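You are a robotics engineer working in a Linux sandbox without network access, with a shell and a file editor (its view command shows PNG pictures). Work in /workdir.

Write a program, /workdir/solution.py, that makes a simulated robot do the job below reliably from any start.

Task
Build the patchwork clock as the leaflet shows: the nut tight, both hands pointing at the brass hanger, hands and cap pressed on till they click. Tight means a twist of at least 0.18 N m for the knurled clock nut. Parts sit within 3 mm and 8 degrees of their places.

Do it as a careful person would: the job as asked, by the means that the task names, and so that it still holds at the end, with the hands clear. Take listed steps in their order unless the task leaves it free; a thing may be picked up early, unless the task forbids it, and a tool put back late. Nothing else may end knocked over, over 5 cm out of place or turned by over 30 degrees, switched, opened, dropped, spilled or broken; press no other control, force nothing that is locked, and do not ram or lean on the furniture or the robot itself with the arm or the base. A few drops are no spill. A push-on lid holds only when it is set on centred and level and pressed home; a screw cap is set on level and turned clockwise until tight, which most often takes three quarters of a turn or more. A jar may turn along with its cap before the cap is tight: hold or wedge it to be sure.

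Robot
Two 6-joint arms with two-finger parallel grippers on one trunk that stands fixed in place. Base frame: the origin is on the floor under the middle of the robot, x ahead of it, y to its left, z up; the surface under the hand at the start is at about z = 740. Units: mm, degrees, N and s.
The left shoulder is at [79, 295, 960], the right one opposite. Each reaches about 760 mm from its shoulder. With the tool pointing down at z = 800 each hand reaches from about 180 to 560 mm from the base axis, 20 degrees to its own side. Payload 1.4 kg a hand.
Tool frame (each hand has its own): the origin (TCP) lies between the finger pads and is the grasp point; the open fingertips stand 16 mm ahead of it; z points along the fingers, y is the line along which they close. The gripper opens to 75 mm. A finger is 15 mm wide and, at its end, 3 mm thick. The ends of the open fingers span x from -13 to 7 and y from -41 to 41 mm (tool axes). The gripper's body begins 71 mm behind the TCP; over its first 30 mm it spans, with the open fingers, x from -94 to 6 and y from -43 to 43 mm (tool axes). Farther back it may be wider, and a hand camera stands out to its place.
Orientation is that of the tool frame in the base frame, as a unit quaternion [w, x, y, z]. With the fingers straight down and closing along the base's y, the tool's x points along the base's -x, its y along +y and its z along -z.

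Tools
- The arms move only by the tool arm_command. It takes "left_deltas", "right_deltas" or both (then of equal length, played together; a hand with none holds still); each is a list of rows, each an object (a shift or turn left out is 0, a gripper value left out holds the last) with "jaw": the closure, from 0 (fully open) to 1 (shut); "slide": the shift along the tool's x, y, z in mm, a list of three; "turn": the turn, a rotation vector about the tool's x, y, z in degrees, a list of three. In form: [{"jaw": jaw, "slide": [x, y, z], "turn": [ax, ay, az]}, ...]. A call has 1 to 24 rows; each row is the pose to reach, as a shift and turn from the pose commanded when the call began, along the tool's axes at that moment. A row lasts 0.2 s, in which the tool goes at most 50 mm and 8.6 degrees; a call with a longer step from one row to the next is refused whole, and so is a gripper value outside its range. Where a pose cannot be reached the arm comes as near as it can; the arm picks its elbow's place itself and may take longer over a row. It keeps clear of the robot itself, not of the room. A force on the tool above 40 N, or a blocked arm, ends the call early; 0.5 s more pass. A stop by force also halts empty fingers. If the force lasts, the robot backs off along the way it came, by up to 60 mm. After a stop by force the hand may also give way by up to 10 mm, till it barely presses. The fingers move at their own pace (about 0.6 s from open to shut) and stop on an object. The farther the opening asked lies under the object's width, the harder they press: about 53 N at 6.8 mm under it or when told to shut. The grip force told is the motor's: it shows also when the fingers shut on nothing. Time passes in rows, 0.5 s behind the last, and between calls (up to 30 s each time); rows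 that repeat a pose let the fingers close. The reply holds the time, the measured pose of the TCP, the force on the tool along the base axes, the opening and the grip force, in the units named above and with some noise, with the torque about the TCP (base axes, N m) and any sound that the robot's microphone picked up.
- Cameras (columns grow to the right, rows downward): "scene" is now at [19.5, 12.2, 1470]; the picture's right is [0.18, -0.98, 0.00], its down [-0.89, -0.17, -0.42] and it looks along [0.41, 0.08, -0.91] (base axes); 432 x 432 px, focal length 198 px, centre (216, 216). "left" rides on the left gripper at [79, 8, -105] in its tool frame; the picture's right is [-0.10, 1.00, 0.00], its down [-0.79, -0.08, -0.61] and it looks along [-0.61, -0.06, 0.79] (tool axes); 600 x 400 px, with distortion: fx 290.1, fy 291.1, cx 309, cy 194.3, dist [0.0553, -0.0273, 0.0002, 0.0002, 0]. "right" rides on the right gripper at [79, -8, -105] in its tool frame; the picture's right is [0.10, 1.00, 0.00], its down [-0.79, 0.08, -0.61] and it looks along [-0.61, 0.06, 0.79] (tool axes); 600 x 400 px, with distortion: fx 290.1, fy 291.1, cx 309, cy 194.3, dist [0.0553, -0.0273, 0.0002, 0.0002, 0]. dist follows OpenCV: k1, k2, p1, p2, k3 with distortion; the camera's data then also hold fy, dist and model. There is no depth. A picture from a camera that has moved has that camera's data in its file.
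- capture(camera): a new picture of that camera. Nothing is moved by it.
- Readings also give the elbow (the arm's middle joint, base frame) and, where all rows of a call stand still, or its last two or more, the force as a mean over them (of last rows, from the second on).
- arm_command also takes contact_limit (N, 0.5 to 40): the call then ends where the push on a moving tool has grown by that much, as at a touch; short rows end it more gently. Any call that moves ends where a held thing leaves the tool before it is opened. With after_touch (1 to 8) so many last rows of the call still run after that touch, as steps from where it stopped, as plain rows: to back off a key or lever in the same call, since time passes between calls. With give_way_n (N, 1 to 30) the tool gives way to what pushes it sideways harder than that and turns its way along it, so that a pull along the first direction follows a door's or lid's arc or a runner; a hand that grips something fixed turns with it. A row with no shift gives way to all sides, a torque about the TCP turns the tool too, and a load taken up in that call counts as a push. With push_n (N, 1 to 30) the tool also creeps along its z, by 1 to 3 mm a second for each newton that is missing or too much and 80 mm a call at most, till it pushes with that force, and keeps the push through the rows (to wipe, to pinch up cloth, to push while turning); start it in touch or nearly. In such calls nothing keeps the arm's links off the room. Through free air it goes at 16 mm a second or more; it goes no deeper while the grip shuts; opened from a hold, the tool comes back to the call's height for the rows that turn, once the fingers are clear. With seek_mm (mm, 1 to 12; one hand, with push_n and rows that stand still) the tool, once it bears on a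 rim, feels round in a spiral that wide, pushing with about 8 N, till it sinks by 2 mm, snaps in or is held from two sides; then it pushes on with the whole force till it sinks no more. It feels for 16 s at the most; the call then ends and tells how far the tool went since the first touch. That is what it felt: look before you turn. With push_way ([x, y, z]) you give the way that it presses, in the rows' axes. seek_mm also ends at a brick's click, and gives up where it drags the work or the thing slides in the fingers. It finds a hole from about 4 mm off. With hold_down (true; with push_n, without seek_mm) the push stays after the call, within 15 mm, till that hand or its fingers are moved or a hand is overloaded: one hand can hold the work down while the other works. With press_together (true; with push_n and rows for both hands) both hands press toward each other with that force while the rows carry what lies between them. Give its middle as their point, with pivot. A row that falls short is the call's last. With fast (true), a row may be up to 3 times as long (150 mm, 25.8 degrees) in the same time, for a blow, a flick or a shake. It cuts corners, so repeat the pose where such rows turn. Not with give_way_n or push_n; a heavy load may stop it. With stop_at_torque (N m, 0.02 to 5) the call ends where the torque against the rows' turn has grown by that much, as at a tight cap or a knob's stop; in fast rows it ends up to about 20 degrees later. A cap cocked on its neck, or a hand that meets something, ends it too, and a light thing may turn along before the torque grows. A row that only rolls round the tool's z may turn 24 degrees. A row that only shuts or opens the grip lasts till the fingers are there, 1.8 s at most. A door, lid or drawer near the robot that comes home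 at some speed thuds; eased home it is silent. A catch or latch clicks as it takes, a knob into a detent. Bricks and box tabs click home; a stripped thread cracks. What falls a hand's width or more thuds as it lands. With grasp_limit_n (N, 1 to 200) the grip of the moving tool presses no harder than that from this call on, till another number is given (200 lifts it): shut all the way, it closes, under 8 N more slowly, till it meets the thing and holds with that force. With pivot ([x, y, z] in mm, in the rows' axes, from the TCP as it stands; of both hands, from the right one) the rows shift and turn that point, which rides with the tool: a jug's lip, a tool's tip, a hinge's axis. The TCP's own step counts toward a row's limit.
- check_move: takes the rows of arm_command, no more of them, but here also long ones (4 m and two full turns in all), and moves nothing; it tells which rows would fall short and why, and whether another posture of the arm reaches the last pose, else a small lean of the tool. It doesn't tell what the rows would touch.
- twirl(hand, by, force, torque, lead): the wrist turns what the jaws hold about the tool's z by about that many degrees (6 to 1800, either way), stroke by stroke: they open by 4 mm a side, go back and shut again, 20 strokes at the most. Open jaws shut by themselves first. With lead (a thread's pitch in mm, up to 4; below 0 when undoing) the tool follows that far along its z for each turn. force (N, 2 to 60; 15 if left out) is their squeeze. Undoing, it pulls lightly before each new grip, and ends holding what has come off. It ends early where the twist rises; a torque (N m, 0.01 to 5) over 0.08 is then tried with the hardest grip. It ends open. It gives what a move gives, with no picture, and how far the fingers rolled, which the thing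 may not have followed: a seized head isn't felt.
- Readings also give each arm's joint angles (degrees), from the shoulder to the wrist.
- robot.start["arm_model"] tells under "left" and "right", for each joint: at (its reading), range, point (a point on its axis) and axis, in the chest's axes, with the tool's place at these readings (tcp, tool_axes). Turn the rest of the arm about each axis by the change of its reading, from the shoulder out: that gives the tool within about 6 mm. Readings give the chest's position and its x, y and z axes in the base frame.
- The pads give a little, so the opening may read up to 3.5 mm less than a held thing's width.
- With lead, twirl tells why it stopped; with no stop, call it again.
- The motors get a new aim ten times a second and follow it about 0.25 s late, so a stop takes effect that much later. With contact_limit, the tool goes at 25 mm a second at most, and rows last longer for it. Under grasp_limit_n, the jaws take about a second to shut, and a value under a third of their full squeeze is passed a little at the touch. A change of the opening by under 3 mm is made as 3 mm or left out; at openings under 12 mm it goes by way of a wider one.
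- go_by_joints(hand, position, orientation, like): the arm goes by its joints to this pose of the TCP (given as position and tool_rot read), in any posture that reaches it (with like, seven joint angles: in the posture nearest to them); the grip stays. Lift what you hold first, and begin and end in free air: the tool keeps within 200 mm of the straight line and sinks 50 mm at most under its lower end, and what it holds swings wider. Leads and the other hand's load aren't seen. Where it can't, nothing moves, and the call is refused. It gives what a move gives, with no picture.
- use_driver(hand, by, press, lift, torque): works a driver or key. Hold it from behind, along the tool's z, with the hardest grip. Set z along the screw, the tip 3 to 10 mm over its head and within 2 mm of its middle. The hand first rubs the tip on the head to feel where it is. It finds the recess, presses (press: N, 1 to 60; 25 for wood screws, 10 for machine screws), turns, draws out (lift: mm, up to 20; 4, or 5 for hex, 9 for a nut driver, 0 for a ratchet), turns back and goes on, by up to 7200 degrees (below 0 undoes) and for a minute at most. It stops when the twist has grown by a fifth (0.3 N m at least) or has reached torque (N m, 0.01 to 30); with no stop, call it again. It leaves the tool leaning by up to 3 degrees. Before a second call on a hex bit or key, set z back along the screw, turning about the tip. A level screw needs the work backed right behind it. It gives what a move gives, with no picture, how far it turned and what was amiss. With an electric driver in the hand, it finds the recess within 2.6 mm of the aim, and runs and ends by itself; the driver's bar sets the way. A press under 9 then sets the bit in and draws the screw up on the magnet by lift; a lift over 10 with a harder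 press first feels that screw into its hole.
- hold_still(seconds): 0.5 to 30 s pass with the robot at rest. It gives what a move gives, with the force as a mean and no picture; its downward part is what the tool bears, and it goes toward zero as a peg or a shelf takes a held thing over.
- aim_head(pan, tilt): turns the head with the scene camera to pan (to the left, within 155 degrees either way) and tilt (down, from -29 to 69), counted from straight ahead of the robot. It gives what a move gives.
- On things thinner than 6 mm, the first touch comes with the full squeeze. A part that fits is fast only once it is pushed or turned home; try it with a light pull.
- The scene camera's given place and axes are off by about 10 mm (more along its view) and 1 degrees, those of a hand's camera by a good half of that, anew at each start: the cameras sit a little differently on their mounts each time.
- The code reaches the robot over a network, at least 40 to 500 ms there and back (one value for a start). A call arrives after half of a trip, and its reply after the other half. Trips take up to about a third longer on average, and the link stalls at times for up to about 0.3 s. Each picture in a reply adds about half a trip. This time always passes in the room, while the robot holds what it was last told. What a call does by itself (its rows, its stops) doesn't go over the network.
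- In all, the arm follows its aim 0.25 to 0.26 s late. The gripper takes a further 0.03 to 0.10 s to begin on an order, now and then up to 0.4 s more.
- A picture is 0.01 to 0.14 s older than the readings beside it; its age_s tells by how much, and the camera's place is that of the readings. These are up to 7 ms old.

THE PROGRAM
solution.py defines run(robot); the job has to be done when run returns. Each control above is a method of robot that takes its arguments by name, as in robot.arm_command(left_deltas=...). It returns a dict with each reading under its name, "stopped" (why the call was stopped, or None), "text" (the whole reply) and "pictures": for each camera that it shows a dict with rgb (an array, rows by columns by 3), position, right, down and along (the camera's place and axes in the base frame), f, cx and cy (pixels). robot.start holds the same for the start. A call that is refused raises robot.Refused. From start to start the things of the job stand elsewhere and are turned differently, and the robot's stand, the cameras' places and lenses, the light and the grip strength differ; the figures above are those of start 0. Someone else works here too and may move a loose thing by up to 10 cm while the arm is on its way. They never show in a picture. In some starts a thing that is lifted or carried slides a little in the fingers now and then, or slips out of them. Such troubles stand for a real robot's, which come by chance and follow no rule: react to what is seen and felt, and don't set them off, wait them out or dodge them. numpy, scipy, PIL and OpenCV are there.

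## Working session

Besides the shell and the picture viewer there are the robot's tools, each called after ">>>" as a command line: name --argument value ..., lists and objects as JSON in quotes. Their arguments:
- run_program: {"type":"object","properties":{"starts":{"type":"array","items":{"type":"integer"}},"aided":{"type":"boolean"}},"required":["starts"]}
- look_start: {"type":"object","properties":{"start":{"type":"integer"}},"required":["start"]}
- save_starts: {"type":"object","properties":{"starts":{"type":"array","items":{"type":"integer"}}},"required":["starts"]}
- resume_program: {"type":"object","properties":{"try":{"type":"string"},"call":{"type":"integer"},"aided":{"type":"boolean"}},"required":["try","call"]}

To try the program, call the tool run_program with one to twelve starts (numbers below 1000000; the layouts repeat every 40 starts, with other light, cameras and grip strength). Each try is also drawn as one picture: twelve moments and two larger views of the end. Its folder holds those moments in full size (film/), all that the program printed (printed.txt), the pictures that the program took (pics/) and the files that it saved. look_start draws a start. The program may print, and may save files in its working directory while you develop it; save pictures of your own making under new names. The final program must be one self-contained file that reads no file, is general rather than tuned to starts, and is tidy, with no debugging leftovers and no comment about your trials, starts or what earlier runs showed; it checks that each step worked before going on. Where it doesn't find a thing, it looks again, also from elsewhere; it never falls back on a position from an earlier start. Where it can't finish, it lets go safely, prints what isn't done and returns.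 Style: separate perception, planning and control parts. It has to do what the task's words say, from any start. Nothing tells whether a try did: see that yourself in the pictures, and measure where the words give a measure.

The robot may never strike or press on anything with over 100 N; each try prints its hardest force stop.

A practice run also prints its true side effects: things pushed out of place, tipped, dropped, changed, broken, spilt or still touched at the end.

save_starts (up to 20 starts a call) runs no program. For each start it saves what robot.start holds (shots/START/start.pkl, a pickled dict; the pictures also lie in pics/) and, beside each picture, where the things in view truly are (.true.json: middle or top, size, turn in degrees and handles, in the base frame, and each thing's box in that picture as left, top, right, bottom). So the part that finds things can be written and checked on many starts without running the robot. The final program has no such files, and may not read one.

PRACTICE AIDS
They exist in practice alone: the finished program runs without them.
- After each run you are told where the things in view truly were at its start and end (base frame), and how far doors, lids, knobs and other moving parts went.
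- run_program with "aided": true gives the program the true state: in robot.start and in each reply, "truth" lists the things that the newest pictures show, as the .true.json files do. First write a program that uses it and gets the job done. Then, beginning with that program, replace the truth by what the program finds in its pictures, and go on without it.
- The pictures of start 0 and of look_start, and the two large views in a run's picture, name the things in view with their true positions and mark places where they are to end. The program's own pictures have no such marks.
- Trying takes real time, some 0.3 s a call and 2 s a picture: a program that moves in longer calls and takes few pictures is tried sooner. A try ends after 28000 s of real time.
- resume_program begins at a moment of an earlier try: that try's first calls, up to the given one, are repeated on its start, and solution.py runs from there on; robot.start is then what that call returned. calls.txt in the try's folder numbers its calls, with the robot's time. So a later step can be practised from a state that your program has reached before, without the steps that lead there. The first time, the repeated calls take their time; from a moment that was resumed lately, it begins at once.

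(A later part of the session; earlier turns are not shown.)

```bash
cd /workdir && cat src/c_perception.py
```

```text
# ======================================================================== perception

# colour: hue, hue tolerance, least saturation, least and greatest value, all relative to the bare table
COLOURS = {"red": (0, 10, 0.36, 0.10, 9), "yellow": (51, 12, 0.42, 0.25, 9), "green": (116, 32, 0.26, 0.05, 9),
           "blue": (221, 20, 0.20, 0.10, 9), "purple": (269, 22, 0.22, 0.10, 9), "pink": (336, 14, 0.13, 0.15, 9),
           "brass": (35, 12, 0.55, 0.08, 1.2), "orange": (19, 10, 0.45, 0.08, 9), "wood": (39, 17, 0.14, 0.35, 9),
           "cream": (48, 28, 0.045, 0.80, 9)}


def ramp(x, middle, width):
    return np.clip((x - middle) / width + 0.5, 0, 1)


def sample(image, uv):
    uv = np.asarray(uv, np.float32)
    return cv2.remap(image, uv[..., 0], uv[..., 1], cv2.INTER_LINEAR, borderMode=cv2.BORDER_REPLICATE)


def table_colour(rgb, guess=None):
    """The colour of the bare table: the commonest light grey in the picture."""
    pixels = rgb[:260:4, ::4].reshape(-1, 3).astype(float) + 1
    white = np.ones(3) if guess is None else guess / guess.mean()
    for tolerance in ((0.22, 0.10, 0.05) if guess is None else (0.07,)):
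        balanced = pixels / white
        grey = pixels[(np.ptp(balanced, axis=1) < tolerance * balanced.max(1)) & (balanced.min(1) > 75)]
        if len(grey) < 150:
            return np.full(3, 190.0) if guess is None else guess
        colour = np.median(grey, axis=0)
        white = colour / colour.mean()
    return colour


class View:
    """A hand camera's picture, with the joint readings and the poses of the tool and the camera."""

    def __init__(self, picture, reading, tool, mount, opening, white):
        self.fx, self.fy = picture["f"], picture.get("fy", picture["f"])
        self.cx, self.cy = picture["cx"], picture["cy"]
        self.dist = np.array(picture.get("dist", np.zeros(5)), float)
        self.picture, self.raw = picture, picture["rgb"]
        self.size = np.array(self.raw.shape[1::-1])
        self.reading, self.opening = reading, opening
        self.place(tool, mount)
        level = table_colour(self.raw, white).mean() / white.mean()
        self.rgb = (self.raw / (white * level)).astype(np.float32)
        self.hsv = cv2.cvtColor(cv2.GaussianBlur(self.rgb, (0, 0), 0.6), cv2.COLOR_RGB2HSV)

    def place(self, tool, mount):
        self.tool, self.camera = tool, tool @ mount
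        columns, rows = (np.arange(1.5, size, 4) for size in self.size)
        spots = self.on_plane(np.stack(np.meshgrid(columns, rows), -1), PLATFORM_CORNER[2])
        platform = (spots[:, 0] < PLATFORM_CORNER[0] + 3) & (abs(spots[:, 1]) < PLATFORM_CORNER[1])
        self.platform = cv2.resize(platform.reshape(len(rows), -1).astype(np.uint8), self.raw.shape[1::-1]) > 0

    def local(self, points):
        return (np.asarray(points, float) - self.camera.p) @ self.camera.R

    def lens(self, X):
        """Pixels of points given in the camera's axes."""
        depth = np.maximum(X[..., 2], 5.0)
        x, y = X[..., 0] / depth, X[..., 1] / depth
        r2 = np.minimum(x * x + y * y, 2.2)
        k1, k2, p1, p2, k3 = self.dist
        gain = 1 + r2 * (k1 + r2 * (k2 + r2 * k3))
        return np.stack([self.fx * (x * gain + 2 * p1 * x * y + p2 * (r2 + 2 * x * x)) + self.cx,
                         self.fy * (y * gain + p1 * (r2 + 2 * y * y) + 2 * p2 * x * y) + self.cy], -1)

    def project(self, points):
        return self.lens(self.local(points))

    def on_plane(self, uv, height):
        """Where the rays of these pixels meet a level plane; far away for rays that miss it."""
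        matrix = np.array([[self.fx, 0, self.cx], [0, self.fy, self.cy], [0, 0, 1]])
        flat = cv2.undistortPoints(np.asarray(uv, float).reshape(-1, 1, 2), matrix, self.dist).reshape(-1, 2)
        rays = np.c_[flat, np.ones(len(flat))] @ self.camera.R.T
        return self.camera.p + rays * ((height - self.camera.p[2]) / np.minimum(rays[:, 2:], -0.02))

    def inside(self, uv, border=4):
        return np.all((uv > border) & (uv < self.size - 1 - border), axis=-1)

    def mask(self, solids, grow=0):
        """The pixels that convex solids, given in the room's frame, cover."""
        out = np.zeros(self.raw.shape[:2], np.uint8)
        for solid in solids:
            uv = np.clip(self.project(solid), -3000, 3000)
            cv2.fillConvexPoly(out, cv2.convexHull(np.round(uv * 8).astype(np.int32)), 1, shift=3)
        if grow:
            out = cv2.dilate(out, cv2.getStructuringElement(cv2.MORPH_ELLIPSE, (2 * grow + 1,) * 2))
        return out > 0

    def hidden(self, solids=(), grow=3):
        """The pixels behind the robot's platform, the gripper or the given solids."""
        return self.platform | self.mask([self.tool(s) for s in gripper_solids(self.opening)] + list(solids), grow)

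    def covered(self, mask, uv):
        ij = np.clip(np.round(uv).astype(int), 0, self.size - 1)
        return mask[ij[..., 1], ij[..., 0]]

    def likeness(self, colour):
        """For each pixel, from 0 to 1, how much it looks like this colour."""
        hue, saturation, value = np.moveaxis(self.hsv, 2, 0)
        if colour == "black":
            return (1 - ramp(value, 0.48, 0.3)) * (1 - ramp(saturation * value, 0.13, 0.08))
        if colour == "dark":
            return 1 - ramp(value, 0.66, 0.5)
        centre, tolerance, least, darkest, lightest = COLOURS[colour]
        like = ramp(tolerance - abs(wrap(hue - centre)), 0, 0.6 * tolerance) * ramp(saturation, least, 0.7 * least)
        like *= ramp(value, darkest, 0.1) * (1 - ramp(value, lightest, 0.2))
        if colour == "cream":
            like *= 1 - ramp(saturation, 0.25, 0.06)
        return like


def outline_samples(view, solid, pose, spacing):
    """Points along a convex solid's outline in the picture: in its own frame, as pixels, and outward normals."""
    X = view.local(pose(solid))
    flat = X[:, :2] / np.maximum(X[:, 2:], 5.0) * view.fx
    corners = cv2.convexHull(flat.astype(np.float32), returnPoints=False, clockwise=False).ravel()
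    ring = np.r_[corners, corners[0]]
    run = np.r_[0, np.cumsum(np.linalg.norm(np.diff(flat[ring], axis=0), axis=1))]
    at = np.linspace(0, run[-1], int(np.clip(run[-1] / spacing, 8, 250)), endpoint=False) + 0.3
    edge = np.clip(np.searchsorted(run, at) - 1, 0, len(corners) - 1)
    along = solid[ring[edge + 1]] - solid[ring[edge]]
    points = solid[ring[edge]] + along * ((at - run[edge]) / (np.diff(run)[edge] + 1e-9))[:, None]
    uv = view.project(pose(points))
    tangent = view.project(pose(points + 0.01 * along)) - uv
    tangent /= np.linalg.norm(tangent, axis=1, keepdims=True) + 1e-12
    return points, uv, np.c_[tangent[:, 1], -tangent[:, 0]]


def find_edges(view, likeness, uv, normals, reach):
    """How far along each normal the likeness ends (pixels), and whether it clearly does."""
    step = 0.25
    offsets = np.arange(-reach - 2, reach + 2 + step, step)
    path = uv[:, None] + normals[:, None] * offsets[None, :, None]
    like, colour = sample(likeness, path), sample(view.rgb, path)
    fall = like[:, :-16] - like[:, 16:]
    slope = np.linalg.norm(colour[:, 11:-5] - colour[:, 5:-11], axis=2)
    offsets = offsets[8:-8]
    best = (np.maximum(fall, 0) * slope * (1 - 0.3 * abs(offsets) / reach)).argmax(1)
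    rows = np.arange(len(uv))
    peak = slope[rows, best]
    weight = np.maximum(slope - 0.6 * peak[:, None], 0) * (abs(offsets - offsets[best][:, None]) < 1.3)
    shift = (weight * offsets).sum(1) / (weight.sum(1) + 1e-9)
    return shift, (fall[rows, best] > 0.3) & (peak > 0.04) & (best > 0) & (best < len(offsets) - 1)


class Feature:
    """A convex solid whose outline shows against a different colour, unless the given pixels hide it."""

    def __init__(self, solid, likeness, hidden, spacing=2.5):
        self.solid, self.likeness, self.hidden, self.spacing = solid, likeness, hidden, spacing


class Fit:
    """A fitted pose, the share of the visible outline that agrees with it, and how firmly it is fixed."""

    def __init__(self, pose, agreement=0.0, points=0, visible=0.0, information=None):
        self.pose, self.agreement, self.points, self.visible = pose, agreement, points, visible
        self.information = np.zeros((6, 6)) if information is None else information


def match_outlines(view, features_at, pose, reach):
    """Model points, the edge pixels found for them, their normals, and the counts in view and in all."""
    found, in_view, total = [], 0, 0
    for feature in features_at(pose):
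        points, uv, normals = outline_samples(view, feature.solid, pose, feature.spacing)
        total += len(uv)
        keep = view.inside(uv) & ~view.covered(feature.hidden, uv)
        if not keep.any():
            continue
        points, uv, normals = points[keep], uv[keep], normals[keep]
        in_view += len(uv)
        shift, clear = find_edges(view, feature.likeness, uv, normals, reach)
        edges = uv + normals * shift[:, None]
        clear &= ~view.covered(feature.hidden, edges)
        found.append(np.c_[points, edges, normals][clear])
    found = np.vstack(found) if found else np.zeros((0, 7))
    return found[:, :3], found[:, 3:5], found[:, 5:], in_view, total


def fit_outlines(view, features_at, start, spread, reaches=(6, 3, 2), axes=np.eye(3)):
    """Refines a pose until the features' outlines lie on the picture's edges.

    spread: how far it may lie from the start, as three shifts (mm) and three turns (degrees) along the axes.
    """
    pixel_noise = 0.7
    both = np.kron(np.eye(2), axes)
    stiffness = both @ np.diag(1 / np.square(spread)) @ both.T
    pose, fit = start, Fit(start)
    for reach in reaches:
        points, edges, normals, in_view, total = match_outlines(view, features_at, pose, reach)
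        if len(points) < 6:
            return Fit(pose, visible=in_view / max(total, 1))

        def misfit(trial):
            return ((view.project(trial(points)) - edges) * normals).sum(1)

        for scale in (reach / 2, reach / 3, reach / 4):
            error = misfit(pose)
            J = np.column_stack([(misfit(pose.nudged(0.02 * axis)) - error) / 0.02 for axis in np.eye(6)])
            weight = 1 / (1 + (error / scale) ** 2) / pixel_noise ** 2
            information = J.T @ (J * weight[:, None])
            pull = J.T @ (weight * error) + stiffness @ start.step_to(pose)
            pose = pose.nudged(-np.linalg.solve(information + stiffness, pull))
        agreeing = int((abs(misfit(pose)) < 0.9).sum())
        fit = Fit(pose, agreeing / in_view, agreeing, in_view / total, information)
    return fit


def part_features(view, kind, hidden):
    """A function that lists the outlines of a part at a given pose."""
    like = view.likeness(kind.colour)
    if kind is MEDALLION:
        like = np.maximum(like, ramp(view.hsv[..., 2], 1.0, 0.3) * (view.hsv[..., 1] < 0.25)).astype(np.float32)
        face = cylinder(kind.radius, kind.height, kind.height, 36)
        hole = cylinder(kind.hole, kind.height, kind.height, 16)
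        return lambda pose: [Feature(face, like, hidden, 3.5), Feature(hole, 1 - like, hidden, 1.2)]

    def features_at(pose):
        if len(kind.solids) == 1:
            return [Feature(kind.solids[0], like, hidden, 2.5 if kind.is_petal else 1.5)]
        hub, blade = kind.solids
        return [Feature(hub, like, hidden | view.mask([pose(blade)], 2), 1.2),
                Feature(blade, like, hidden | view.mask([pose(hub)], 2))]
    return features_at


def fit_part(view, kind, start, spread, behind=(), reaches=(6, 3, 2), axes=np.eye(3)):
    """Fits a part near a given pose; behind: solids that may hide some of it."""
    return fit_outlines(view, part_features(view, kind, view.hidden(behind, 2)), start, spread, reaches, axes)


def fit_plate(view, start, spread, built=(), others=(), reaches=(6, 3, 2)):
    """Fits the plate by its rim, hanger, bare ribs and seated petals.

    built: the kinds and seats of the parts on it; others: solids in the room that may hide some of it.
    """
    petals = [(kind, seat) for kind, seat in built if kind.is_petal]
    petals.sort(key=lambda petal: np.linalg.norm(start(petal[1].p) - view.camera.p))
    middle = SHAFT + [solid for kind, seat in built if not kind.is_petal for solid in kind.at(seat)]
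    like = {colour: view.likeness(colour) for colour in {"wood", "dark", "brass"} | {k.colour for k, _ in petals}}

    def features_at(pose):
        hidden = view.hidden([pose(solid) for solid in middle] + list(others))
        features = []
        for kind, seat in petals:
            features.append(Feature(seat(PETAL_BODY), like[kind.colour], hidden, 5))
            hidden = hidden | view.mask([pose(seat(PETAL_BODY))], 2)
        return features + [Feature(rib, like["dark"], hidden) for rib in RIBS] + [
            Feature(PLATE_DISC, like["wood"], hidden | view.mask([pose(HANGER)], 3), 5),
            Feature(HANGER, like["brass"], hidden | view.mask([pose(PLATE_DISC)], 3), 4)]
    return fit_outlines(view, features_at, start, spread, reaches)


def find_plate(view, around, reach, built=()):
    """Looks for the plate within reach of a point: a coloured disc on the bare table, then its turn."""
    cell, hidden = 4.0, view.hidden()
    steps = np.arange(-reach - 120, reach + 121, cell)
    grid = np.stack(np.meshgrid(around[0] + steps, around[1] + steps, [FACE_HEIGHT], indexing="ij"), -1)[:, :, 0]

    def evidence(image, points):
        uv = view.project(points)
        seen = view.inside(uv) & ~view.covered(hidden, uv)
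        return (2 * sample(image, uv.reshape(-1, uv.shape[-2], 2)).reshape(seen.shape) - 1) * seen

    radius = np.hypot(*np.meshgrid(*[np.arange(-120, 121, cell)] * 2))
    pattern = ((radius > 35) & (radius < 90)) - 1.3 * ((radius > 101) & (radius < 120))
    scores = cv2.matchTemplate(evidence(ramp(view.hsv[..., 1], 0.14, 0.08), grid).astype(np.float32),
                               pattern.astype(np.float32), cv2.TM_CCORR) / abs(pattern).sum()
    marks = [("brass", np.array([[x, y, -2] for x in (103, 110, 117) for y in (-7, 7)]))]
    for rib, seat in zip(RIBS, PETAL_SEATS):
        seated = [kind.colour for kind, place in built if place is seat]
        marks.append((seated[0], seat([[0, 0, 11], [15, 0, 11]])) if seated
                     else ("dark", seat([[-1, 0, 4], [9, 0, 4]])))
    like = {colour: cv2.GaussianBlur(view.likeness(colour), (0, 0), 1.5) for colour, _ in marks}
    shifts = np.array([[x, y, 0] for x in range(-9, 10, 3) for y in range(-9, 10, 3)])
    turns = np.array([rot_z(yaw) for yaw in range(0, 360, 3)])
    best = None
    for _ in range(3):
        row, column = np.unravel_index(scores.argmax(), scores.shape)
        if scores[row, column] < 0.25:
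            break
        scores[max(row - 15, 0):row + 15, max(column - 15, 0):column + 15] = -1
        middles = grid[row + 30, column + 30] + shifts
        votes = sum(evidence(like[colour], middles[:, None, None] + points @ turns.transpose(0, 2, 1)).sum(2)
                    for colour, points in marks)
        shift, turn = np.unravel_index(votes.argmax(), votes.shape)
        fit = fit_plate(view, Pose(middles[shift], turns[turn]), [20, 20, 20, 5, 5, 5], built, (), (8, 5, 3, 2))
        if fit.agreement > 0.55 and fit.visible > 0.3 and (best is None or fit.points > best.points):
            best = fit
    return best


def hanger_votes(view, plate):
    """For each of the twelve hours of a plate's pose, how much brass shows beyond the rim."""
    points = np.array([[x, y, -2] for x in (104, 109, 114, 119) for y in (-7, 7)])
    uv = view.project(plate(np.array([points @ seat.R.T for seat in PETAL_SEATS])))
    seen = view.inside(uv) & ~view.covered(view.hidden([plate(PLATE_DISC)]), uv)
    return ((2 * sample(view.likeness("brass"), uv) - 1) * seen).mean(1)


def fit_fingers(views, nominal):
    """The camera's pose on the tool, from where the two fingers show in its pictures."""
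    a, b = FINGER_EDGES[:-1], FINGER_EDGES[1:]
    counts = np.array([5, 5, 16, 4, 4, 8, 5, 8])
    points = np.vstack([np.linspace(p, q, 2 * n + 1)[1::2] for p, q, n in zip(a, b, counts)])
    along = np.repeat(b - a, counts, axis=0)
    blacks = [view.likeness("black") for view in views]

    def outline(view, mount):
        to_camera = mount.inverse()
        uv, ahead = (np.vstack([view.lens(to_camera(f)) for f in finger_points(p, view.opening)])
                     for p in (points, points + 0.01 * along))
        tangent = (ahead - uv) / np.linalg.norm(ahead - uv, axis=1, keepdims=True)
        return uv, np.c_[tangent[:, 1], -tangent[:, 0]] * np.repeat([1, -1], len(points))[:, None]

    def contrast(mount):
        total = 0.0
        for view, black in zip(views, soft):
            uv, normals = outline(view, mount)
            total += (sample(black, (uv - 3 * normals)[None]) - sample(black, (uv + 3 * normals)[None])).sum()
        return total

    soft = [cv2.GaussianBlur(black, (0, 0), 2.5) for black in blacks]
    grid = np.arange(-15, 16, 3.0)
    mount = max((nominal.shifted([x, y, z]) for x in grid for y in grid for z in grid), key=contrast)
    spread = np.array([6, 6, 6, 0.5, 0.5, 0.5])
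    for reach in (7, 3, 2):
        matches = []
        for view, black in zip(views, blacks):
            uv, normals = outline(view, mount)
            shift, clear = find_edges(view, black, uv, normals, reach)
            matches.append((uv + normals * shift[:, None], normals * clear[:, None]))

        def misfit(x):
            trial = nominal.nudged(x[:6])
            errors = [((outline(view, trial)[0] - edges) * normals).sum(1) + x[6] * normals.any(1)
                      for view, (edges, normals) in zip(views, matches)]
            return np.r_[np.concatenate(errors), 0.5 * x[:6] / spread, x[6]]
        found = least_squares(misfit, np.r_[nominal.step_to(mount), 0], loss="cauchy", f_scale=reach / 5)
        mount = nominal.nudged(found.x[:6])
    return mount


def blobs(mask, least):
    """The pixels (column, row) of each connected patch of at least so many."""
    count, labels, stats, _ = cv2.connectedComponentsWithStats(mask.astype(np.uint8))
    for label in range(1, count):
        left, top, width, height, area = stats[label]
        if area >= least:
            yield np.argwhere(labels[top:top + height, left:left + width] == label)[:, ::-1] + [left, top]


def patch_pose(view, kind, pixels, height):
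    """The level pose in which a part lying at this height best explains a patch of pixels."""
    spots = view.on_plane(pixels, height + (1.5 if kind.colour == "black" else kind.height / 2))[:, :2]
    middle = spots.mean(0)
    if kind.is_round:
        return [level_pose([*middle, height], 0)]
    axis = np.linalg.eigh(np.cov((spots - middle).T))[1][:, 1]
    if kind.is_petal:
        return [level_pose([*(middle - 3.8 * rot_z(yaw)[:2, 0]), height], yaw)
                for yaw in bearing(axis) + np.array([0, 180, 30, 210, -30, 150])]
    poses = []
    for way in (axis, -axis):
        end = ((spots - middle) @ way).min()
        poses.append(level_pose([*(middle + way * (end + 10)), height], bearing(way)))
    return poses


def overlap(view, kind, pose, patch, hidden):
    """Intersection over union of a patch and the part's outline."""
    model = view.mask([pose(s) for s in kind.solids]) & ~hidden
    return (model & patch).sum() / max((model | patch).sum(), 1)


def find_parts(view, kind, height, wanted, behind=()):
    """Every fit of this kind of part lying level at the given height, at places that wanted(point) accepts."""
    hidden = view.hidden(behind)
    if kind is MEDALLION:
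        candidates = (view.hsv[..., 2] < 0.75 * cv2.blur(view.hsv[..., 2], (15, 15))) & ~hidden
    else:
        candidates = (view.likeness(kind.colour) > 0.5) & ~hidden
        if kind.is_petal:
            candidates = cv2.morphologyEx(candidates.astype(np.uint8), cv2.MORPH_CLOSE, np.ones((5, 5))) > 0
    features_at = part_features(view, kind, hidden)
    fits = []
    for pixels in blobs(candidates, 4 if kind is MEDALLION else 12):
        spot = view.on_plane(pixels.mean(0), height + kind.height)[0]
        if not wanted(spot):
            continue
        if kind is MEDALLION:
            start = level_pose(spot - UP * kind.height, 0)
            hole = view.mask([start(cylinder(kind.hole, kind.height, kind.height))]).sum()
            if not 0.25 * hole < len(pixels) < 2.0 * hole:
                continue
        else:
            expected = view.mask([level_pose(spot - UP * kind.height, 0)(s) for s in kind.solids]).sum()
            if not 0.3 * expected < len(pixels) < 2.5 * expected:
                continue
            patch = np.zeros_like(hidden)
            patch[pixels[:, 1], pixels[:, 0]] = True
            start = max(patch_pose(view, kind, pixels, height), key=lambda p: overlap(view, kind, p, patch, hidden))
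        spread = [10, 10, 1.5, 0.3, 0.3, 0.1 if kind.is_round else 30]
        fit = fit_outlines(view, features_at, start, spread, (8, 4, 2, 2) if kind.is_petal else (5, 3, 2))
        if kind is not MEDALLION and overlap(view, kind, fit.pose, patch, hidden) < 0.5:
            continue
        if fit.agreement > 0.45 and fit.visible > 0.45 and abs(fit.pose.p[2] - height) < 5:
            fits.append(fit)
    return fits



def gather_sightings(views, kinds, plate, behind):
    """Kinds and poses of the parts that the pictures show on the table, the surest first."""
    groups = []
    for view in views:
        def wanted(point):
            return (np.linalg.norm(point - view.camera.p) < 620 and point[0] < 850 and abs(point[1]) < 720
                    and flat_distance(point, plate.p) > PLATE_RADIUS - 10)
        for kind in kinds:
            for fit in find_parts(view, kind, TABLE_HEIGHT, wanted, behind):
                weight = (fit.agreement * fit.visible) ** 2 * 300 / np.linalg.norm(fit.pose.p - view.camera.p)
                group = next((g for g in groups if g[0] is kind and flat_distance(g[1][0][1].p, fit.pose.p) < 18), None)
                if group is None:
                    groups.append((kind, [(weight, fit.pose)]))
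                else:
                    group[1].append((weight, fit.pose))
    groups.sort(key=lambda group: -sum(weight for weight, _ in group[1]))
    best = [(kind, max(seen, key=lambda s: s[0])[1]) for kind, seen in groups]
    return [(kind, level_pose([*pose.p[:2], TABLE_HEIGHT], pose.yaw)) for kind, pose in best]


def calibrate(arms, sightings, plate):
    """Each arm's joint offsets and the plate's pose, from (arm, view, fit) sightings of the level plate."""
    arm_noise = np.diag(np.square([0.6, 0.6, 0.6, 0.12, 0.12, 0.12]))
    terms = []
    for arm, view, fit in sightings:
        lever = np.eye(6)
        lever[:3, 3:] = np.radians(np.cross(np.eye(3), fit.pose.p - view.camera.p).T)
        noise = np.linalg.inv(fit.information + 1e-3 * np.eye(6)) * 4 + lever @ arm_noise @ lever.T
        terms.append((arm, view.reading, view.tool.inverse() @ fit.pose, np.linalg.inv(np.linalg.cholesky(noise))))

    def misfit(x):
        level = level_pose([x[0], x[1], FACE_HEIGHT], x[2])
        offsets = dict(zip(arms, x[3:].reshape(-1, 6)))
        return np.concatenate([weight @ level.step_to(arm.kin.forward(reading + offsets[arm]) @ seen)
                               for arm, reading, seen, weight in terms] + [x[3:] / 2.0])
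    x = least_squares(misfit, np.r_[plate.p[:2], plate.yaw, np.zeros(6 * len(arms))], loss="soft_l1", f_scale=2).x
    return x[3:].reshape(-1, 6), level_pose([x[0], x[1], FACE_HEIGHT], x[2])
```

```bash
cd /workdir && cat src/d_planning.py
```

```text
# ======================================================================== planning

HOVER = 42.0            # height from which a part or a seat is looked at before going down to it
RELAY_COST = 14.0       # what setting a part down and gripping it anew is worth, in the units of a stance's cost


class Part:
    """A loose part and where it was last seen."""

    def __init__(self, kind, pose):
        self.kind, self.pose = kind, pose

    @property
    def on_table(self):
        return self.pose.p[2] < TABLE_HEIGHT + 6 and self.pose.tilt < 4


class Heights:
    """A map of how high things stand, each grown sideways by a margin."""

    CELL = 2.0

    def __init__(self, solids, margin):
        self.grid = np.full((500, 900), TABLE_HEIGHT, np.float32)
        for solid in sorted(solids, key=lambda s: s[:, 2].max()):
            outline, top = cv2.convexHull(self.cells(solid)[:, ::-1].astype(np.int32)), float(solid[:, 2].max())
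            cv2.fillConvexPoly(self.grid, outline, top)
            cv2.polylines(self.grid, [outline], True, top, max(int(2 * margin / self.CELL), 1))

    def cells(self, points):
        return np.clip(np.round(points[:, :2] / self.CELL).astype(int) + [0, 450], 0, [499, 899])

    def clearance(self, points):
        return float((points[:, 2] - self.grid[tuple(self.cells(points).T)]).min())


class Scene:
    """What is known of the table: the plate, the parts built onto it, and the loose parts."""

    def __init__(self):
        self.plate = None
        self.built = []
        self.loose = []
        self.blocked = []                               # stances that the robot's body is in the way of
        self.spread = np.zeros((0, 2), np.float32)

    @property
    def level_plate(self):
        return level_pose([*self.plate.p[:2], FACE_HEIGHT], self.plate.yaw)

    @property
    def safe_x(self):
        """How far out the tool may cross the table without nearing the leaflet behind the plate."""
        return 440.0 if self.plate is None else self.plate.p[0] + 60

    def plate_solids(self, bare=False):
        if self.plate is None:
            return []
        on_it = [] if bare else RIBS + [solid for kind, seat in self.built for solid in kind.at(seat)]
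        return [self.level_plate(solid) for solid in [PLATE_DISC, HANGER, *SHAFT, *on_it]]

    def solids(self, without=None, bare=False):
        return self.plate_solids(bare) + [s for p in self.loose if p is not without for s in p.kind.at(p.pose)]

    def free_spots(self, part):
        """Places between the things seen on the table that leave room around this part."""
        hull = cv2.convexHull(self.spread)
        spots = []
        for x in np.arange(250.0, self.safe_x + 60, 20):
            for y in np.arange(-420.0, 480, 20):
                room = min([flat_distance((x, y), other.pose.p) - other.kind.radius
                            for other in self.loose if other is not part]
                           + [flat_distance((x, y), self.plate.p) - PLATE_RADIUS - 20,
                              flat_distance((x, y), self.plate(HANGER.mean(0))) - 20]) - part.kind.radius
                if room > 12 and cv2.pointPolygonTest(hull, (x, y), True) > (part.kind.radius - 30):
                    spots.append((np.array([x, y, TABLE_HEIGHT]), room))
        return spots


def body_clearance(kin, q):
    """Roughly how far the hand is from being held off by the robot's platform or by the foot of its own arm."""
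    centres = kin.forward(q - kin.offsets)(HAND_SPHERES[:, :3])
    beyond = abs(centres - KEEP_OUT_MIDDLE) - KEEP_OUT_HALF_SIZE
    platform = np.linalg.norm(np.maximum(beyond, 0), axis=1) + np.minimum(beyond.max(1), 0)
    foot = np.hypot(np.linalg.norm((centres - kin.base)[:, :2], axis=1), np.maximum(centres[:, 2] - 975, 0))
    return float(min((platform - HAND_SPHERES[:, 3]).min(), (foot - HAND_SPHERES[:, 4]).min()))


class Grip:
    """The tool's pose in a part's frame. The fingers close level; the tool leans about their closing line."""

    def __init__(self, middle, across, span, lean, tips=0.0, exact=True):
        """across: the bearing of the closing line; tips: their height; exact: whether it serves to fit the part."""
        self.span, self.lean, self.tips, self.exact = span, lean, tips, exact
        self.opening = min(span + 14, FULL_OPENING)
        leaning = rot_y(-lean) @ TOOL_DOWN
        pad = PAD_OUTLINE @ leaning.T
        lowest, chord = pad[:, 2].argmin(), 5.0 if span > 30 else 3.5
        ends = [np.interp(pad[lowest, 2] + chord, side[:, 2], side[:, 0]) for side in (pad[lowest::-1], pad[lowest:])]
        self.tool = level_pose([*middle, 0], across - 90) @ Pose([-np.mean(ends), 0, tips - pad[lowest, 2]], leaning)


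def grips_of(kind):
    leans = range(-25, 46, 5)
    if kind.is_round:
        return [Grip((0, 0), 90, 2 * kind.radius, lean) for lean in leans]
    if kind.is_hand:
        beside_blade = [Grip((0, 0), way + skew, 18.0, lean) for way in (90, -90) for skew in (0, -20, 20) for lean in leans]
        over_blade = [Grip((0, 0), way + skew, 18.0, lean, 2.0, False)
                      for way in (0, 180) for skew in (-45, -22, 0, 22, 45) for lean in (-25, -15, 20, 30, 40, 45)]
        return beside_blade + over_blade
    # To be fitted, a petal is held by its top half, so that the inner finger stays clear of its neighbours.
    lengthwise = [Grip((0, 0), way, 58.9, lean, *((5.3, True) if 15 <= lean <= 35 else (2.0, False)))
                  for way in (0, 180) for lean in leans]
    crosswise = [((-3.2, 5.6), 24, 57.5), ((6.8, 3.2), 50, 43.3), ((14.9, 1.0), 75, 36.3)]
    return lengthwise + [Grip((x, y * side), way + across * side, span, lean, 2.0, False)
                         for (x, y), across, span in crosswise for side in (1, -1) for way in (0, 180)
                         for lean in (-25, -15, 0, 25, 35, 40, 45)]


GRIPS = {kind: grips_of(kind) for kind in KINDS}


class Stance:
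    """An arm with a grip on a part in a given pose. Its cost is infinite where the arm can't do that."""

    def __init__(self, scene, arm, kind, pose, grip):
        self.arm, self.pose, self.grip = arm, pose, grip
        self.tool = pose @ grip.tool
        self.cost = np.inf
        self.q = arm.kin.inverse(self.tool)
        if arm.kin.margin(self.q) < 5 or pose.p[1] * arm.kin.sign > 140:
            return
        above = arm.kin.inverse(self.tool.raised(15))
        if arm.kin.margin(above) < 4:
            return
        self.cramp = max(20 - min(body_clearance(arm.kin, q) for q in (self.q, above)), 0)
        if self.cramp > 28 or any(arm is other.arm and np.linalg.norm(self.tool.step_to(other.tool)) < 2
                                  for other in scene.blocked):
            return
        body = self.tool(BODY_CLOUD)
        overhang = max(body[:, 0].max() - max(scene.safe_x + 90, pose.p[0] + 45), 0)
        overhang += max(abs(body[:, 1]).max() - max(520, abs(pose.p[1]) + 45), 0)
        sight = self.tool(arm.mount.p) - pose.p
        screened = max(PLATFORM_CORNER[0] + 20 - (pose.p + sight * (PLATFORM_CORNER[2] - pose.p[2]) / sight[2])[0], 0)
        self.cost = (0.3 * screened + 0.2 * abs(grip.lean - (20 if kind.is_petal else 5)) + 0.5 * overhang + 3 * (not grip.exact)
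                     + 0.4 * max(14 - arm.kin.margin(self.q), 0) + 0.25 * max(-42 - self.q[2], 0)
                     + 0.01 * abs(self.q[5]) + 0.03 * self.cramp ** 2)

    @property
    def hover(self):
        return self.tool.shifted([min(self.cramp, 25), 0, HOVER])

    def is_clear(self, heights, opening):
        fingers = np.vstack(finger_points(FINGER_CLOUD, opening))
        return heights.clearance(self.tool(fingers)) > -2 and heights.clearance(self.tool(BODY_CLOUD)) > 6


def turns_of(kind, pose, step=15):
    """The poses that are as good as this one."""
    return [pose @ level_pose([0, 0, 0], yaw) for yaw in range(0, 360, step)] if kind.is_round else [pose]


def stances(scene, arms, kind, poses, grips, heights, opening=None):
    found = [Stance(scene, arm, kind, pose, grip) for arm in arms for pose in poses for grip in grips]
    return sorted((s for s in found if s.cost < np.inf and s.is_clear(heights, opening or s.grip.opening)),
                  key=lambda s: s.cost)


def pick_stances(scene, arms, part):
    heights = Heights(scene.solids(without=part, bare=not part.on_table), 3)
    return stances(scene, arms, part.kind, turns_of(part.kind, part.pose), GRIPS[part.kind], heights)


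def seat_stances(scene, arms, kind, seat):
    """Ways to hold a part at its seat. A petal that is out of level reach is canted, its near end first."""
    heights = Heights(scene.solids(bare=True), 1)
    grips = [grip for grip in GRIPS[kind] if grip.exact]
    pose = scene.level_plate @ seat
    for cant in (0, 3, 6, 9) if kind.is_petal else (0,):
        poses = [pose @ Pose([0, 0, 29 * np.sin(np.radians(cant))], rot_y(-cant))] if cant else turns_of(kind, pose)
        found = stances(scene, arms, kind, poses, grips, heights, grips[0].span + 3)
        if found:
            return found
    return []


class Plan:
    """One carry: a part goes from a stance to its seat or, with no seat, to a better place on the table."""

    def __init__(self, part, start, end, seat, cost):
        self.part, self.start, self.end, self.seat, self.cost = part, start, end, seat, cost


def best_pair(starts, ends):
    cheapest = {}
    for end in ends:
        cheapest.setdefault((end.arm, end.grip), end)
    pairs = [(start, cheapest[start.arm, start.grip]) for start in starts if (start.arm, start.grip) in cheapest]
    return min(pairs, key=lambda pair: pair[0].cost + 2 * pair[1].cost, default=None)


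def plan_relay(scene, part, starts, ends):
    """Where to set a part down so that one of the best grips for its seat can take it up."""
    def distinct(options, limit):
        chosen = {}
        for option in options:
            chosen.setdefault((option.arm, option.grip), option)
        return list(chosen.values())[:limit]

    kind, heights = part.kind, Heights(scene.solids(without=part), 8)
    ends = distinct([end for end in ends if end.cost < ends[0].cost + 3], 3)
    starts = distinct([start for start in starts if start.arm is ends[0].arm], 2) + distinct(starts, 3)

    def awkwardness(spot, room):
        return (sum(abs(flat_distance(spot, s.arm.kin.base) - 350) for s in (starts[-1], ends[0]))
                + 0.3 * flat_distance(spot, part.pose.p) - 3 * min(room, 45))

    best = None
    for count, (spot, _) in enumerate(sorted(scene.free_spots(part), key=lambda s: awkwardness(*s))[:150]):
        if best and count > 10:
            break
        poses = [level_pose(spot, yaw) for yaw in range(0, 360, 20)]
        for group in [poses] if kind.is_round else [[pose] for pose in poses]:
            downs, ups = ([(Stance(scene, s.arm, kind, pose, s.grip), s) for s in side for pose in group]
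                          for side in (starts, ends))
            downs, ups = ([(here.cost + there.cost, here, there) for here, there in side
                           if here.cost < np.inf and here.is_clear(heights, here.grip.opening)]
                          for side in (downs, ups))
            if downs and ups:
                (down_cost, down, start), (up_cost, _, _) = (min(side, key=lambda o: o[0]) for side in (downs, ups))
                if best is None or down_cost + 2 * up_cost < best.cost:
                    best = Plan(part, start, down, None, down_cost + 2 * up_cost)
    return best


def plan_carry(scene, arms, parts, seats, regrip=False):
    """The next carry for these alike parts and their free seats; None if there is no way."""
    if not parts:
        return None
    starts = {part: pick_stances(scene, arms, part) for part in parts}
    ends = {seat: seat_stances(scene, arms, parts[0].kind, seat) for seat in seats}
    options = []
    for part in filter(starts.get, parts):
        for seat in filter(ends.get, seats):
            relay_cost = starts[part][0].cost + 2 * ends[seat][0].cost + RELAY_COST
            options.append((relay_cost - 2 * ends[seat][0].cost, part, seat, None))
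            pair = best_pair(starts[part], ends[seat])
            if pair and part.on_table and not regrip:
                options.append((pair[0].cost + 2 * (pair[1].cost - ends[seat][0].cost), part, seat, pair))

    def with_the_rest(option):
        rest = [other[0] for other in options if other[1] is not option[1] and other[2] is not option[2]]
        return 1.01 * option[0] + min(rest, default=0)

    for cost, part, seat, pair in sorted(options, key=with_the_rest):
        plan = Plan(part, *pair, seat, cost) if pair else plan_relay(scene, part, starts[part], ends[seat])
        if plan:
            return plan
    return None


class Search:
    """Where a seat's mouth may truly lie around the place at which it is seen, given the strokes that missed it."""

    def __init__(self, clearance):
        steps = np.linspace(-3, 3, 41)
        self.spots = np.array([[x, y] for x in steps for y in steps])
        self.clearance = clearance
        self.odds = 1 / (1 + np.square(self.spots).sum(1) / 1.5) ** 3

    def passed(self, start, end):
        """How surely a stroke finds the mouth, for each place where it may lie."""
        stroke = (end - start)[:2]
        along = np.clip((self.spots - start[:2]) @ stroke / (stroke @ stroke + 1e-6), 0, 1)
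        return ramp(self.clearance - np.linalg.norm(start[:2] + np.outer(along, stroke) - self.spots, axis=1), 0, 0.8)

    def rule_out(self, start, end):
        self.odds *= 1 - 0.75 * self.passed(start, end)

    def next_stroke(self, start, handy, span):
        """The best end for a stroke, about a span from the middle; strokes along the handy way go the truest."""
        def promise(end):
            stroke = (end - start)[:2]
            return (self.odds @ self.passed(start, end)) * (1 + abs(stroke @ handy[:2]) / (np.linalg.norm(stroke) + 1))
        return max((span * rot_z(angle)[:, 0] for angle in range(0, 360, 8)), key=promise)


def view_poses(scene, arm, target, distance, lowest):
    """Tool poses, with their joints, from which a point shows in the free upper part of the picture."""
    sight = np.array([-0.33, 0.0, 0.944])
    found = []
    for lean in range(-20, 51, 10):
        for roll in range(-90, 91, 30):
            for aside in (-20, 0, 20):
                R = rot_z(bearing(target - arm.kin.base)) @ rot_x(aside) @ rot_y(-lean) @ rot_z(roll) @ TOOL_DOWN
                tool = Pose(target - distance * R @ sight - R @ arm.mount.p, R)
                q = arm.kin.inverse(tool)
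                if (arm.kin.margin(q) > 8 and tool.p[2] > lowest and body_clearance(arm.kin, q) > 25
                        and 190 < tool.p[0] < scene.safe_x and -90 < -arm.kin.sign * tool.p[1] < 470):
                    slant = np.degrees(np.arccos(-(R @ sight)[2]))
                    found.append((slant + 0.25 * abs(roll) + 0.3 * abs(aside), tool, q))
    return [(tool, q) for _, tool, q in sorted(found, key=lambda f: f[0])]


def varied(poses, count):
    """Of (tool, joints) pairs, those whose joints differ the most."""
    chosen = poses[:1]
    while len(chosen) < min(count, len(poses)):
        chosen.append(max(poses, key=lambda p: min(np.linalg.norm((p[1] - c[1]) * [2, 1, 1, 1, 1.5, 0.5])
                                                   for c in chosen)))
    return sorted(chosen, key=lambda p: p[1][5])


def air_path(scene, arm, goal, load):
    """Joint waypoints to a tool pose that keep the gripper, and the points of its load, over everything."""
    kin, start = arm.kin, arm.tool
    corners = [start, goal]
    if flat_distance(start.p, goal.p) > 110:
        corners[1:1] = [pose.shifted([np.clip(x, 300, scene.safe_x) - x, 0, 0])
                        for pose, x in ((pose, pose(FINGERTIP)[0]) for pose in (start, goal))]
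    joints = [arm.q] + [kin.nearest(pose, FINGERTIP) for pose in corners[1:]]
    poses = []
    for a, b, qa, qb in zip(corners, corners[1:], joints, joints[1:]):
        steps = int(max(np.linalg.norm(a.p - b.p) / 20, abs(qb - qa).max() / 6)) + 1
        for share in np.linspace(0, 1, steps + 1)[bool(poses):]:
            pose = kin.forward(qa + (qb - qa) * share)
            poses.append(pose.shifted(a(FINGERTIP) + (b(FINGERTIP) - a(FINGERTIP)) * share - pose(FINGERTIP)))
    heights = Heights(scene.solids(), 22)
    cloud = np.vstack([gripper_cloud(arm.opening), *load])
    need = np.array([max(14 - heights.clearance(pose(cloud)), 0) for pose in poses])
    apart = abs(np.subtract.outer(np.arange(len(poses)), np.arange(len(poses))))
    lift = np.maximum(need - 12 * np.maximum(apart - 2, 0), 0).max(1)
    poses = ([poses[0].raised(h) for h in np.arange(8, lift[0], 8)] + [p.raised(h) for p, h in zip(poses, lift)]
             + [poses[-1].raised(h) for h in np.arange(0, lift[-1], 8)[::-1]])
    return [kin.nearest(pose, FINGERTIP) for pose in poses]
```

```bash
cd /workdir && cat src/e_control.py
```

```text
# ======================================================================== control


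class Trouble(Exception):
    """A step did not go as planned."""


class Arm:
    """One arm, driven joint by joint so that friction and springiness can be made up for."""

    FRICTION = np.array([0.4, 1.1, 0.85, 0.7, 0.7, 0.62])       # degrees by which each joint trails its command
    STIFFNESS = np.array([80.0, 80, 80, 10, 10, 10])            # N m per radian
    LEAST_STEP = np.array([0.55, 0.7, 0.8, 0.65, 0.6, 0.6])     # the least by which each is sure to break loose
    PLAY = 0.12                                                 # degrees lost between a motor and its link
    BASE, SHOULDER, PITCH = TRIMMERS = [0, 1, 3]                # the joints that make the fine moves

    def __init__(self, robot, side):
        self.robot, self.side, self.kin = robot, side, Kinematics(side)
        self.note(robot.start)
        picture = robot.start["pictures"][side]
        axes = nearest_rotation(np.column_stack([picture["right"], picture["down"], picture["along"]]))
        self.mount = self.kin.forward(self.reading).inverse() @ Pose(picture["position"], axes)
        self.white = table_colour(picture["rgb"])
        self.command = self.reading.copy()
        self.in_step = False                                    # whether self.command is known to be the robot's
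        self.way = np.zeros(6)                                  # the way each joint was last driven
        self.bias = np.zeros(6)                                 # command less reading where a joint is slack
        self.lag = self.FRICTION.copy()                         # how far beyond that it trails after a steady move
        self.step_lag = self.FRICTION - 0.05                    # and after a short step
        self.sounds = ""

    def note(self, reply):
        """Takes the readings of a reply; the joint angles are refined by the finer reading of the tool's pose."""
        side, kin = self.side, self.kin
        q = kin.joints_from_reading(reply[side + "_joint angles"])
        error = kin.forward(q).step_to(Pose(reply[side + "_position"], from_quaternion(reply[side + "_tool_rot"])))
        weight = np.repeat([10.0, 20.0], 3)
        rows = np.vstack([kin.jacobian(q) * weight[:, None], 25 * np.eye(6)])
        self.reading = q + np.linalg.lstsq(rows, np.r_[error * weight, np.zeros(6)], rcond=None)[0]
        self.opening = float(np.clip(reply[side + "_grip_width"], 0, FULL_OPENING))
        self.force = np.array(reply.get(side + "_mean force", reply[side + "_wrist_force"]))
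        self.torque = np.array(reply[side + "_ft_torque"])

    @property
    def q(self):
        return self.reading + self.kin.offsets

    @property
    def tool(self):
        return self.kin.forward(self.q)

    @property
    def slack(self):
        """The command under which no joint pushes either way."""
        return self.reading + self.bias

    def look(self):
        picture = self.robot.capture(camera=self.side)["pictures"][self.side]
        return View(picture, self.reading, self.tool, self.mount, self.opening, self.white)

    @staticmethod
    def row(change):
        return {"slide": change.p.tolist(), "turn": to_rotvec(change.R).tolist()}

    def send(self, commands, jaw=None, **options):
        """Plays joint commands as rows of tool poses."""
        kin, rows, last = self.kin, [], self.command
        for command in np.clip(commands, kin.low - [0, 0, 4, 1, 1, 1], kin.high + 1):
            step = kin.forward(last).step_to(kin.forward(command))
            count = int(max(np.linalg.norm(step[:3]) / 42, np.linalg.norm(step[3:]) / 7.5,
                            (abs(command - last) / [8, 8, 8, 6, 6, 8]).max())) + 1
            rows += list(np.linspace(last, command, count + 1)[1:])
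            last = command
        for first in range(0, len(rows), 24):
            origin = kin.forward(self.command).inverse()
            deltas = [self.row(origin @ kin.forward(row)) for row in rows[first:first + 24]]
            if jaw is not None:
                deltas[0]["jaw"] = float(jaw)
            reply = self.robot.arm_command(**{self.side + "_deltas": deltas}, **options)
            self.note(reply)
            self.sounds += reply["text"]
            self.command = rows[first:first + 24][-1]
            if reply["stopped"]:
                self.command, self.way, self.in_step = self.slack, np.zeros(6), False
                raise Trouble(f"the {self.side} arm stopped: {reply['stopped']}")

    def can_reach(self, tools, opening):
        """Asks the robot whether its body leaves the way clear to these poses, coming from farther out."""
        origin = self.kin.forward(self.command).inverse()
        way = [Pose([340, tools[0].p[1], 900], tools[0].R), *tools]
        rows = [self.row(origin @ self.kin.forward(self.kin.inverse(tool) - self.kin.offsets)) for tool in way]
        rows[0]["jaw"] = 1 - opening / FULL_OPENING
        return "robot's body" not in self.robot.check_move(**{self.side + "_deltas": rows})["text"]

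    def get_in_step(self):
        """Gives the arm an absolute command for where it stands, so that its command is known again."""
        command = np.clip(self.slack, self.kin.low + 1, self.kin.high - 1)
        pose = self.kin.forward(command)
        self.note(self.robot.go_by_joints(hand=self.side, position=pose.p.tolist(), orientation=to_quaternion(pose.R),
                                          like=self.kin.reading_from_joints(command)))
        self.command, self.way, self.in_step = command, np.zeros(6), True

    def lead(self, path):
        """Commands, a row for each joint waypoint, that lead each joint by its friction and the wrist by a row."""
        at, command, commands = self.reading, self.command, []
        for goal in np.array(path) - self.kin.offsets:
            moves = abs(goal - at) > 0.08
            self.way = np.where(moves, np.sign(goal - at), self.way)
            at = np.where(moves, goal, at)
            command = np.where(moves, goal + self.bias + self.way * self.lag, command)
            commands.append(command)
        commands = np.array(commands[:1] + commands)
        commands[0, :3] = self.command[:3]
        commands[:-1, 3:] = commands[1:, 3:]
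        return list(commands)

    def learn(self, lag, error, gain):
        """Shares the error of each driven joint out between its bias and its lag."""
        self.bias += gain / 2 * error
        lag[:] = np.clip(lag + gain / 2 * self.way * error, 0.5 * self.FRICTION, 1.5 * self.FRICTION)

    def follow(self, path, rest=3, jaw=None):
        before, commands = self.reading, self.lead(path)
        self.send(commands + commands[-1:] * rest, jaw)
        if rest >= 3:
            error = np.clip(self.command - self.slack - self.way * self.lag, -0.5, 0.5)
            self.learn(self.lag, error * ((self.reading - before) * self.way > 0.5), 0.4)

    def line(self, goal, step=5.0, rest=3):
        """Takes the tool straight to a pose, by so many millimetres a row."""
        start = self.tool
        change = start.step_to(goal)
        count = int(max(np.linalg.norm(change[:3]) / step, np.linalg.norm(change[3:]) / 3)) + 1
        self.follow([self.kin.nearest(start.nudged(change * share), FINGERTIP)
                     for share in np.linspace(0, 1, count + 1)[1:]], rest)

    def relax(self):
        self.send([self.slack] * 2)
        self.way = np.zeros(6)

    def rise(self, height, rest=3):
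        """Lets go of any push and goes straight up, gently at first."""
        start = self.tool
        heights = [h for h in (1, 2.5, 5, 8) if h < height] + list(np.arange(12, height, 7)) + [height]
        path = [self.kin.nearest(start.raised(h), FINGERTIP) for h in heights]
        self.relax()
        self.follow(path, rest)

    def step(self, turns, ways):
        """Turns joints a little, each arriving the given way, if need be after backing off. The rest stay slack."""
        slack, goal = self.slack, self.reading + turns
        run_up = np.maximum(self.LEAST_STEP - turns * ways, 0)
        backs = (run_up > 0) & (ways != 0)
        backs[self.SHOULDER] &= ways[self.SHOULDER] > 0
        away = slack - backs * ways * (np.maximum(run_up, self.LEAST_STEP) + self.lag)
        there = slack + turns + ways * self.step_lag
        self.send([away] * (2 if backs.any() else 1) + [there] * 4 + [slack + turns])
        self.way = ways
        self.learn(self.step_lag, np.clip(goal - self.reading, -0.3, 0.3) * abs(ways), 0.4)

    def trims(self, point, place):
        """The turns of the trimming joints that take a point on the tool to a place, and the shift by each degree."""
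        here, turns = self.tool(point), np.zeros(6)
        rates = self.kin.jacobian(self.q, here)[:3]
        turns[self.TRIMMERS] = np.linalg.solve(rates[:, self.TRIMMERS], place - here)
        return turns, rates

    def misses(self, point, place):
        """For each joint, its share in how far a point on the tool would miss a place if the shoulder lowered it."""
        turns, rates = self.trims(point, place)
        lowering = rates[:, self.SHOULDER] / rates[2, self.SHOULDER]
        return abs(turns) * np.linalg.norm(rates - np.outer(lowering, rates[2]), axis=0)

    def poise(self, point, place, gaps, tolerance, retreat=UP):
        """Hovers so that the shoulder alone will land a point of the tool on a place.

        gaps: the least and the greatest height over it; retreat: the way in which there is room to back off.
        """
        for _ in range(14):
            turns, rates = self.trims(point, place)
            drop = -rates[2, self.SHOULDER]
            gap, ways = turns[self.SHOULDER] * drop, np.zeros(6)
            if gaps[0] <= gap <= gaps[1]:
                ways = np.where(np.asarray(retreat) @ rates > 0, -1.0, 1.0) * (self.misses(point, place) > tolerance)
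                if not ways.any():
                    return
            else:
                turns[self.SHOULDER] -= np.mean(gaps) / drop
                ways[self.SHOULDER] = np.sign(turns[self.SHOULDER])
            self.step(turns * abs(ways), ways)

    def sink(self, point, height):
        """Lowers a point on the tool to a height, or against what stops it, by the shoulder alone."""
        here, start = self.tool(point), self.slack
        self.way = np.eye(6)[self.SHOULDER]
        start += self.way * self.lag
        goal = start + self.way * (height - here[2]) / self.kin.jacobian(self.q, here)[2, self.SHOULDER]
        self.send(list(np.linspace(start, goal, int(abs(height - here[2]) / 3) + 2)) + [goal] * 2)

    def wind_up(self, point, force, torque=(0, 0, 0)):
        """By how much each joint's command must lead for a point on the tool to push (N) and twist (N m) so hard."""
        J = self.kin.jacobian(self.q, self.tool(point))
        return np.degrees((np.degrees(J[:3].T @ force) / 1000 + J[3:].T @ torque) / self.STIFFNESS)

    def ease_to(self, goal, rows=3):
        self.send(list(np.linspace(self.command, goal, rows + 1)[1:]) + [goal] * 2)

    def drag(self, point, shift, pull):
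        """Slides a point of the tool over what it rests on, pressing lightly, against a friction of so many N."""
        turns, _ = self.trims(point, self.tool(point) + shift)
        self.way = np.sign(turns)
        self.way[self.SHOULDER] = -1 if turns[self.SHOULDER] < -0.15 else 1
        turns[[self.BASE, self.PITCH]] += self.PLAY * self.way[[self.BASE, self.PITCH]]
        spring = self.wind_up(point, pull * shift / np.linalg.norm(shift) - 2.0 * UP)
        self.ease_to(self.slack + turns + spring + self.way * self.lag)

    def press(self, point, force, torque=(0, 0, 0), rows=3):
        spring = self.wind_up(point, force, torque)
        self.way = np.sign(spring) * (abs(spring) > 0.3)
        self.ease_to(self.slack + spring + np.clip(spring, -self.FRICTION, self.FRICTION) * [0, 1, 1, 0, 0, 0], rows)

    def open(self, opening):
        self.send([self.command] * 2, 1 - min(opening, FULL_OPENING) / FULL_OPENING)

    def squeeze(self, force):
        self.send([self.command] * 4, 1, grasp_limit_n=force)
```

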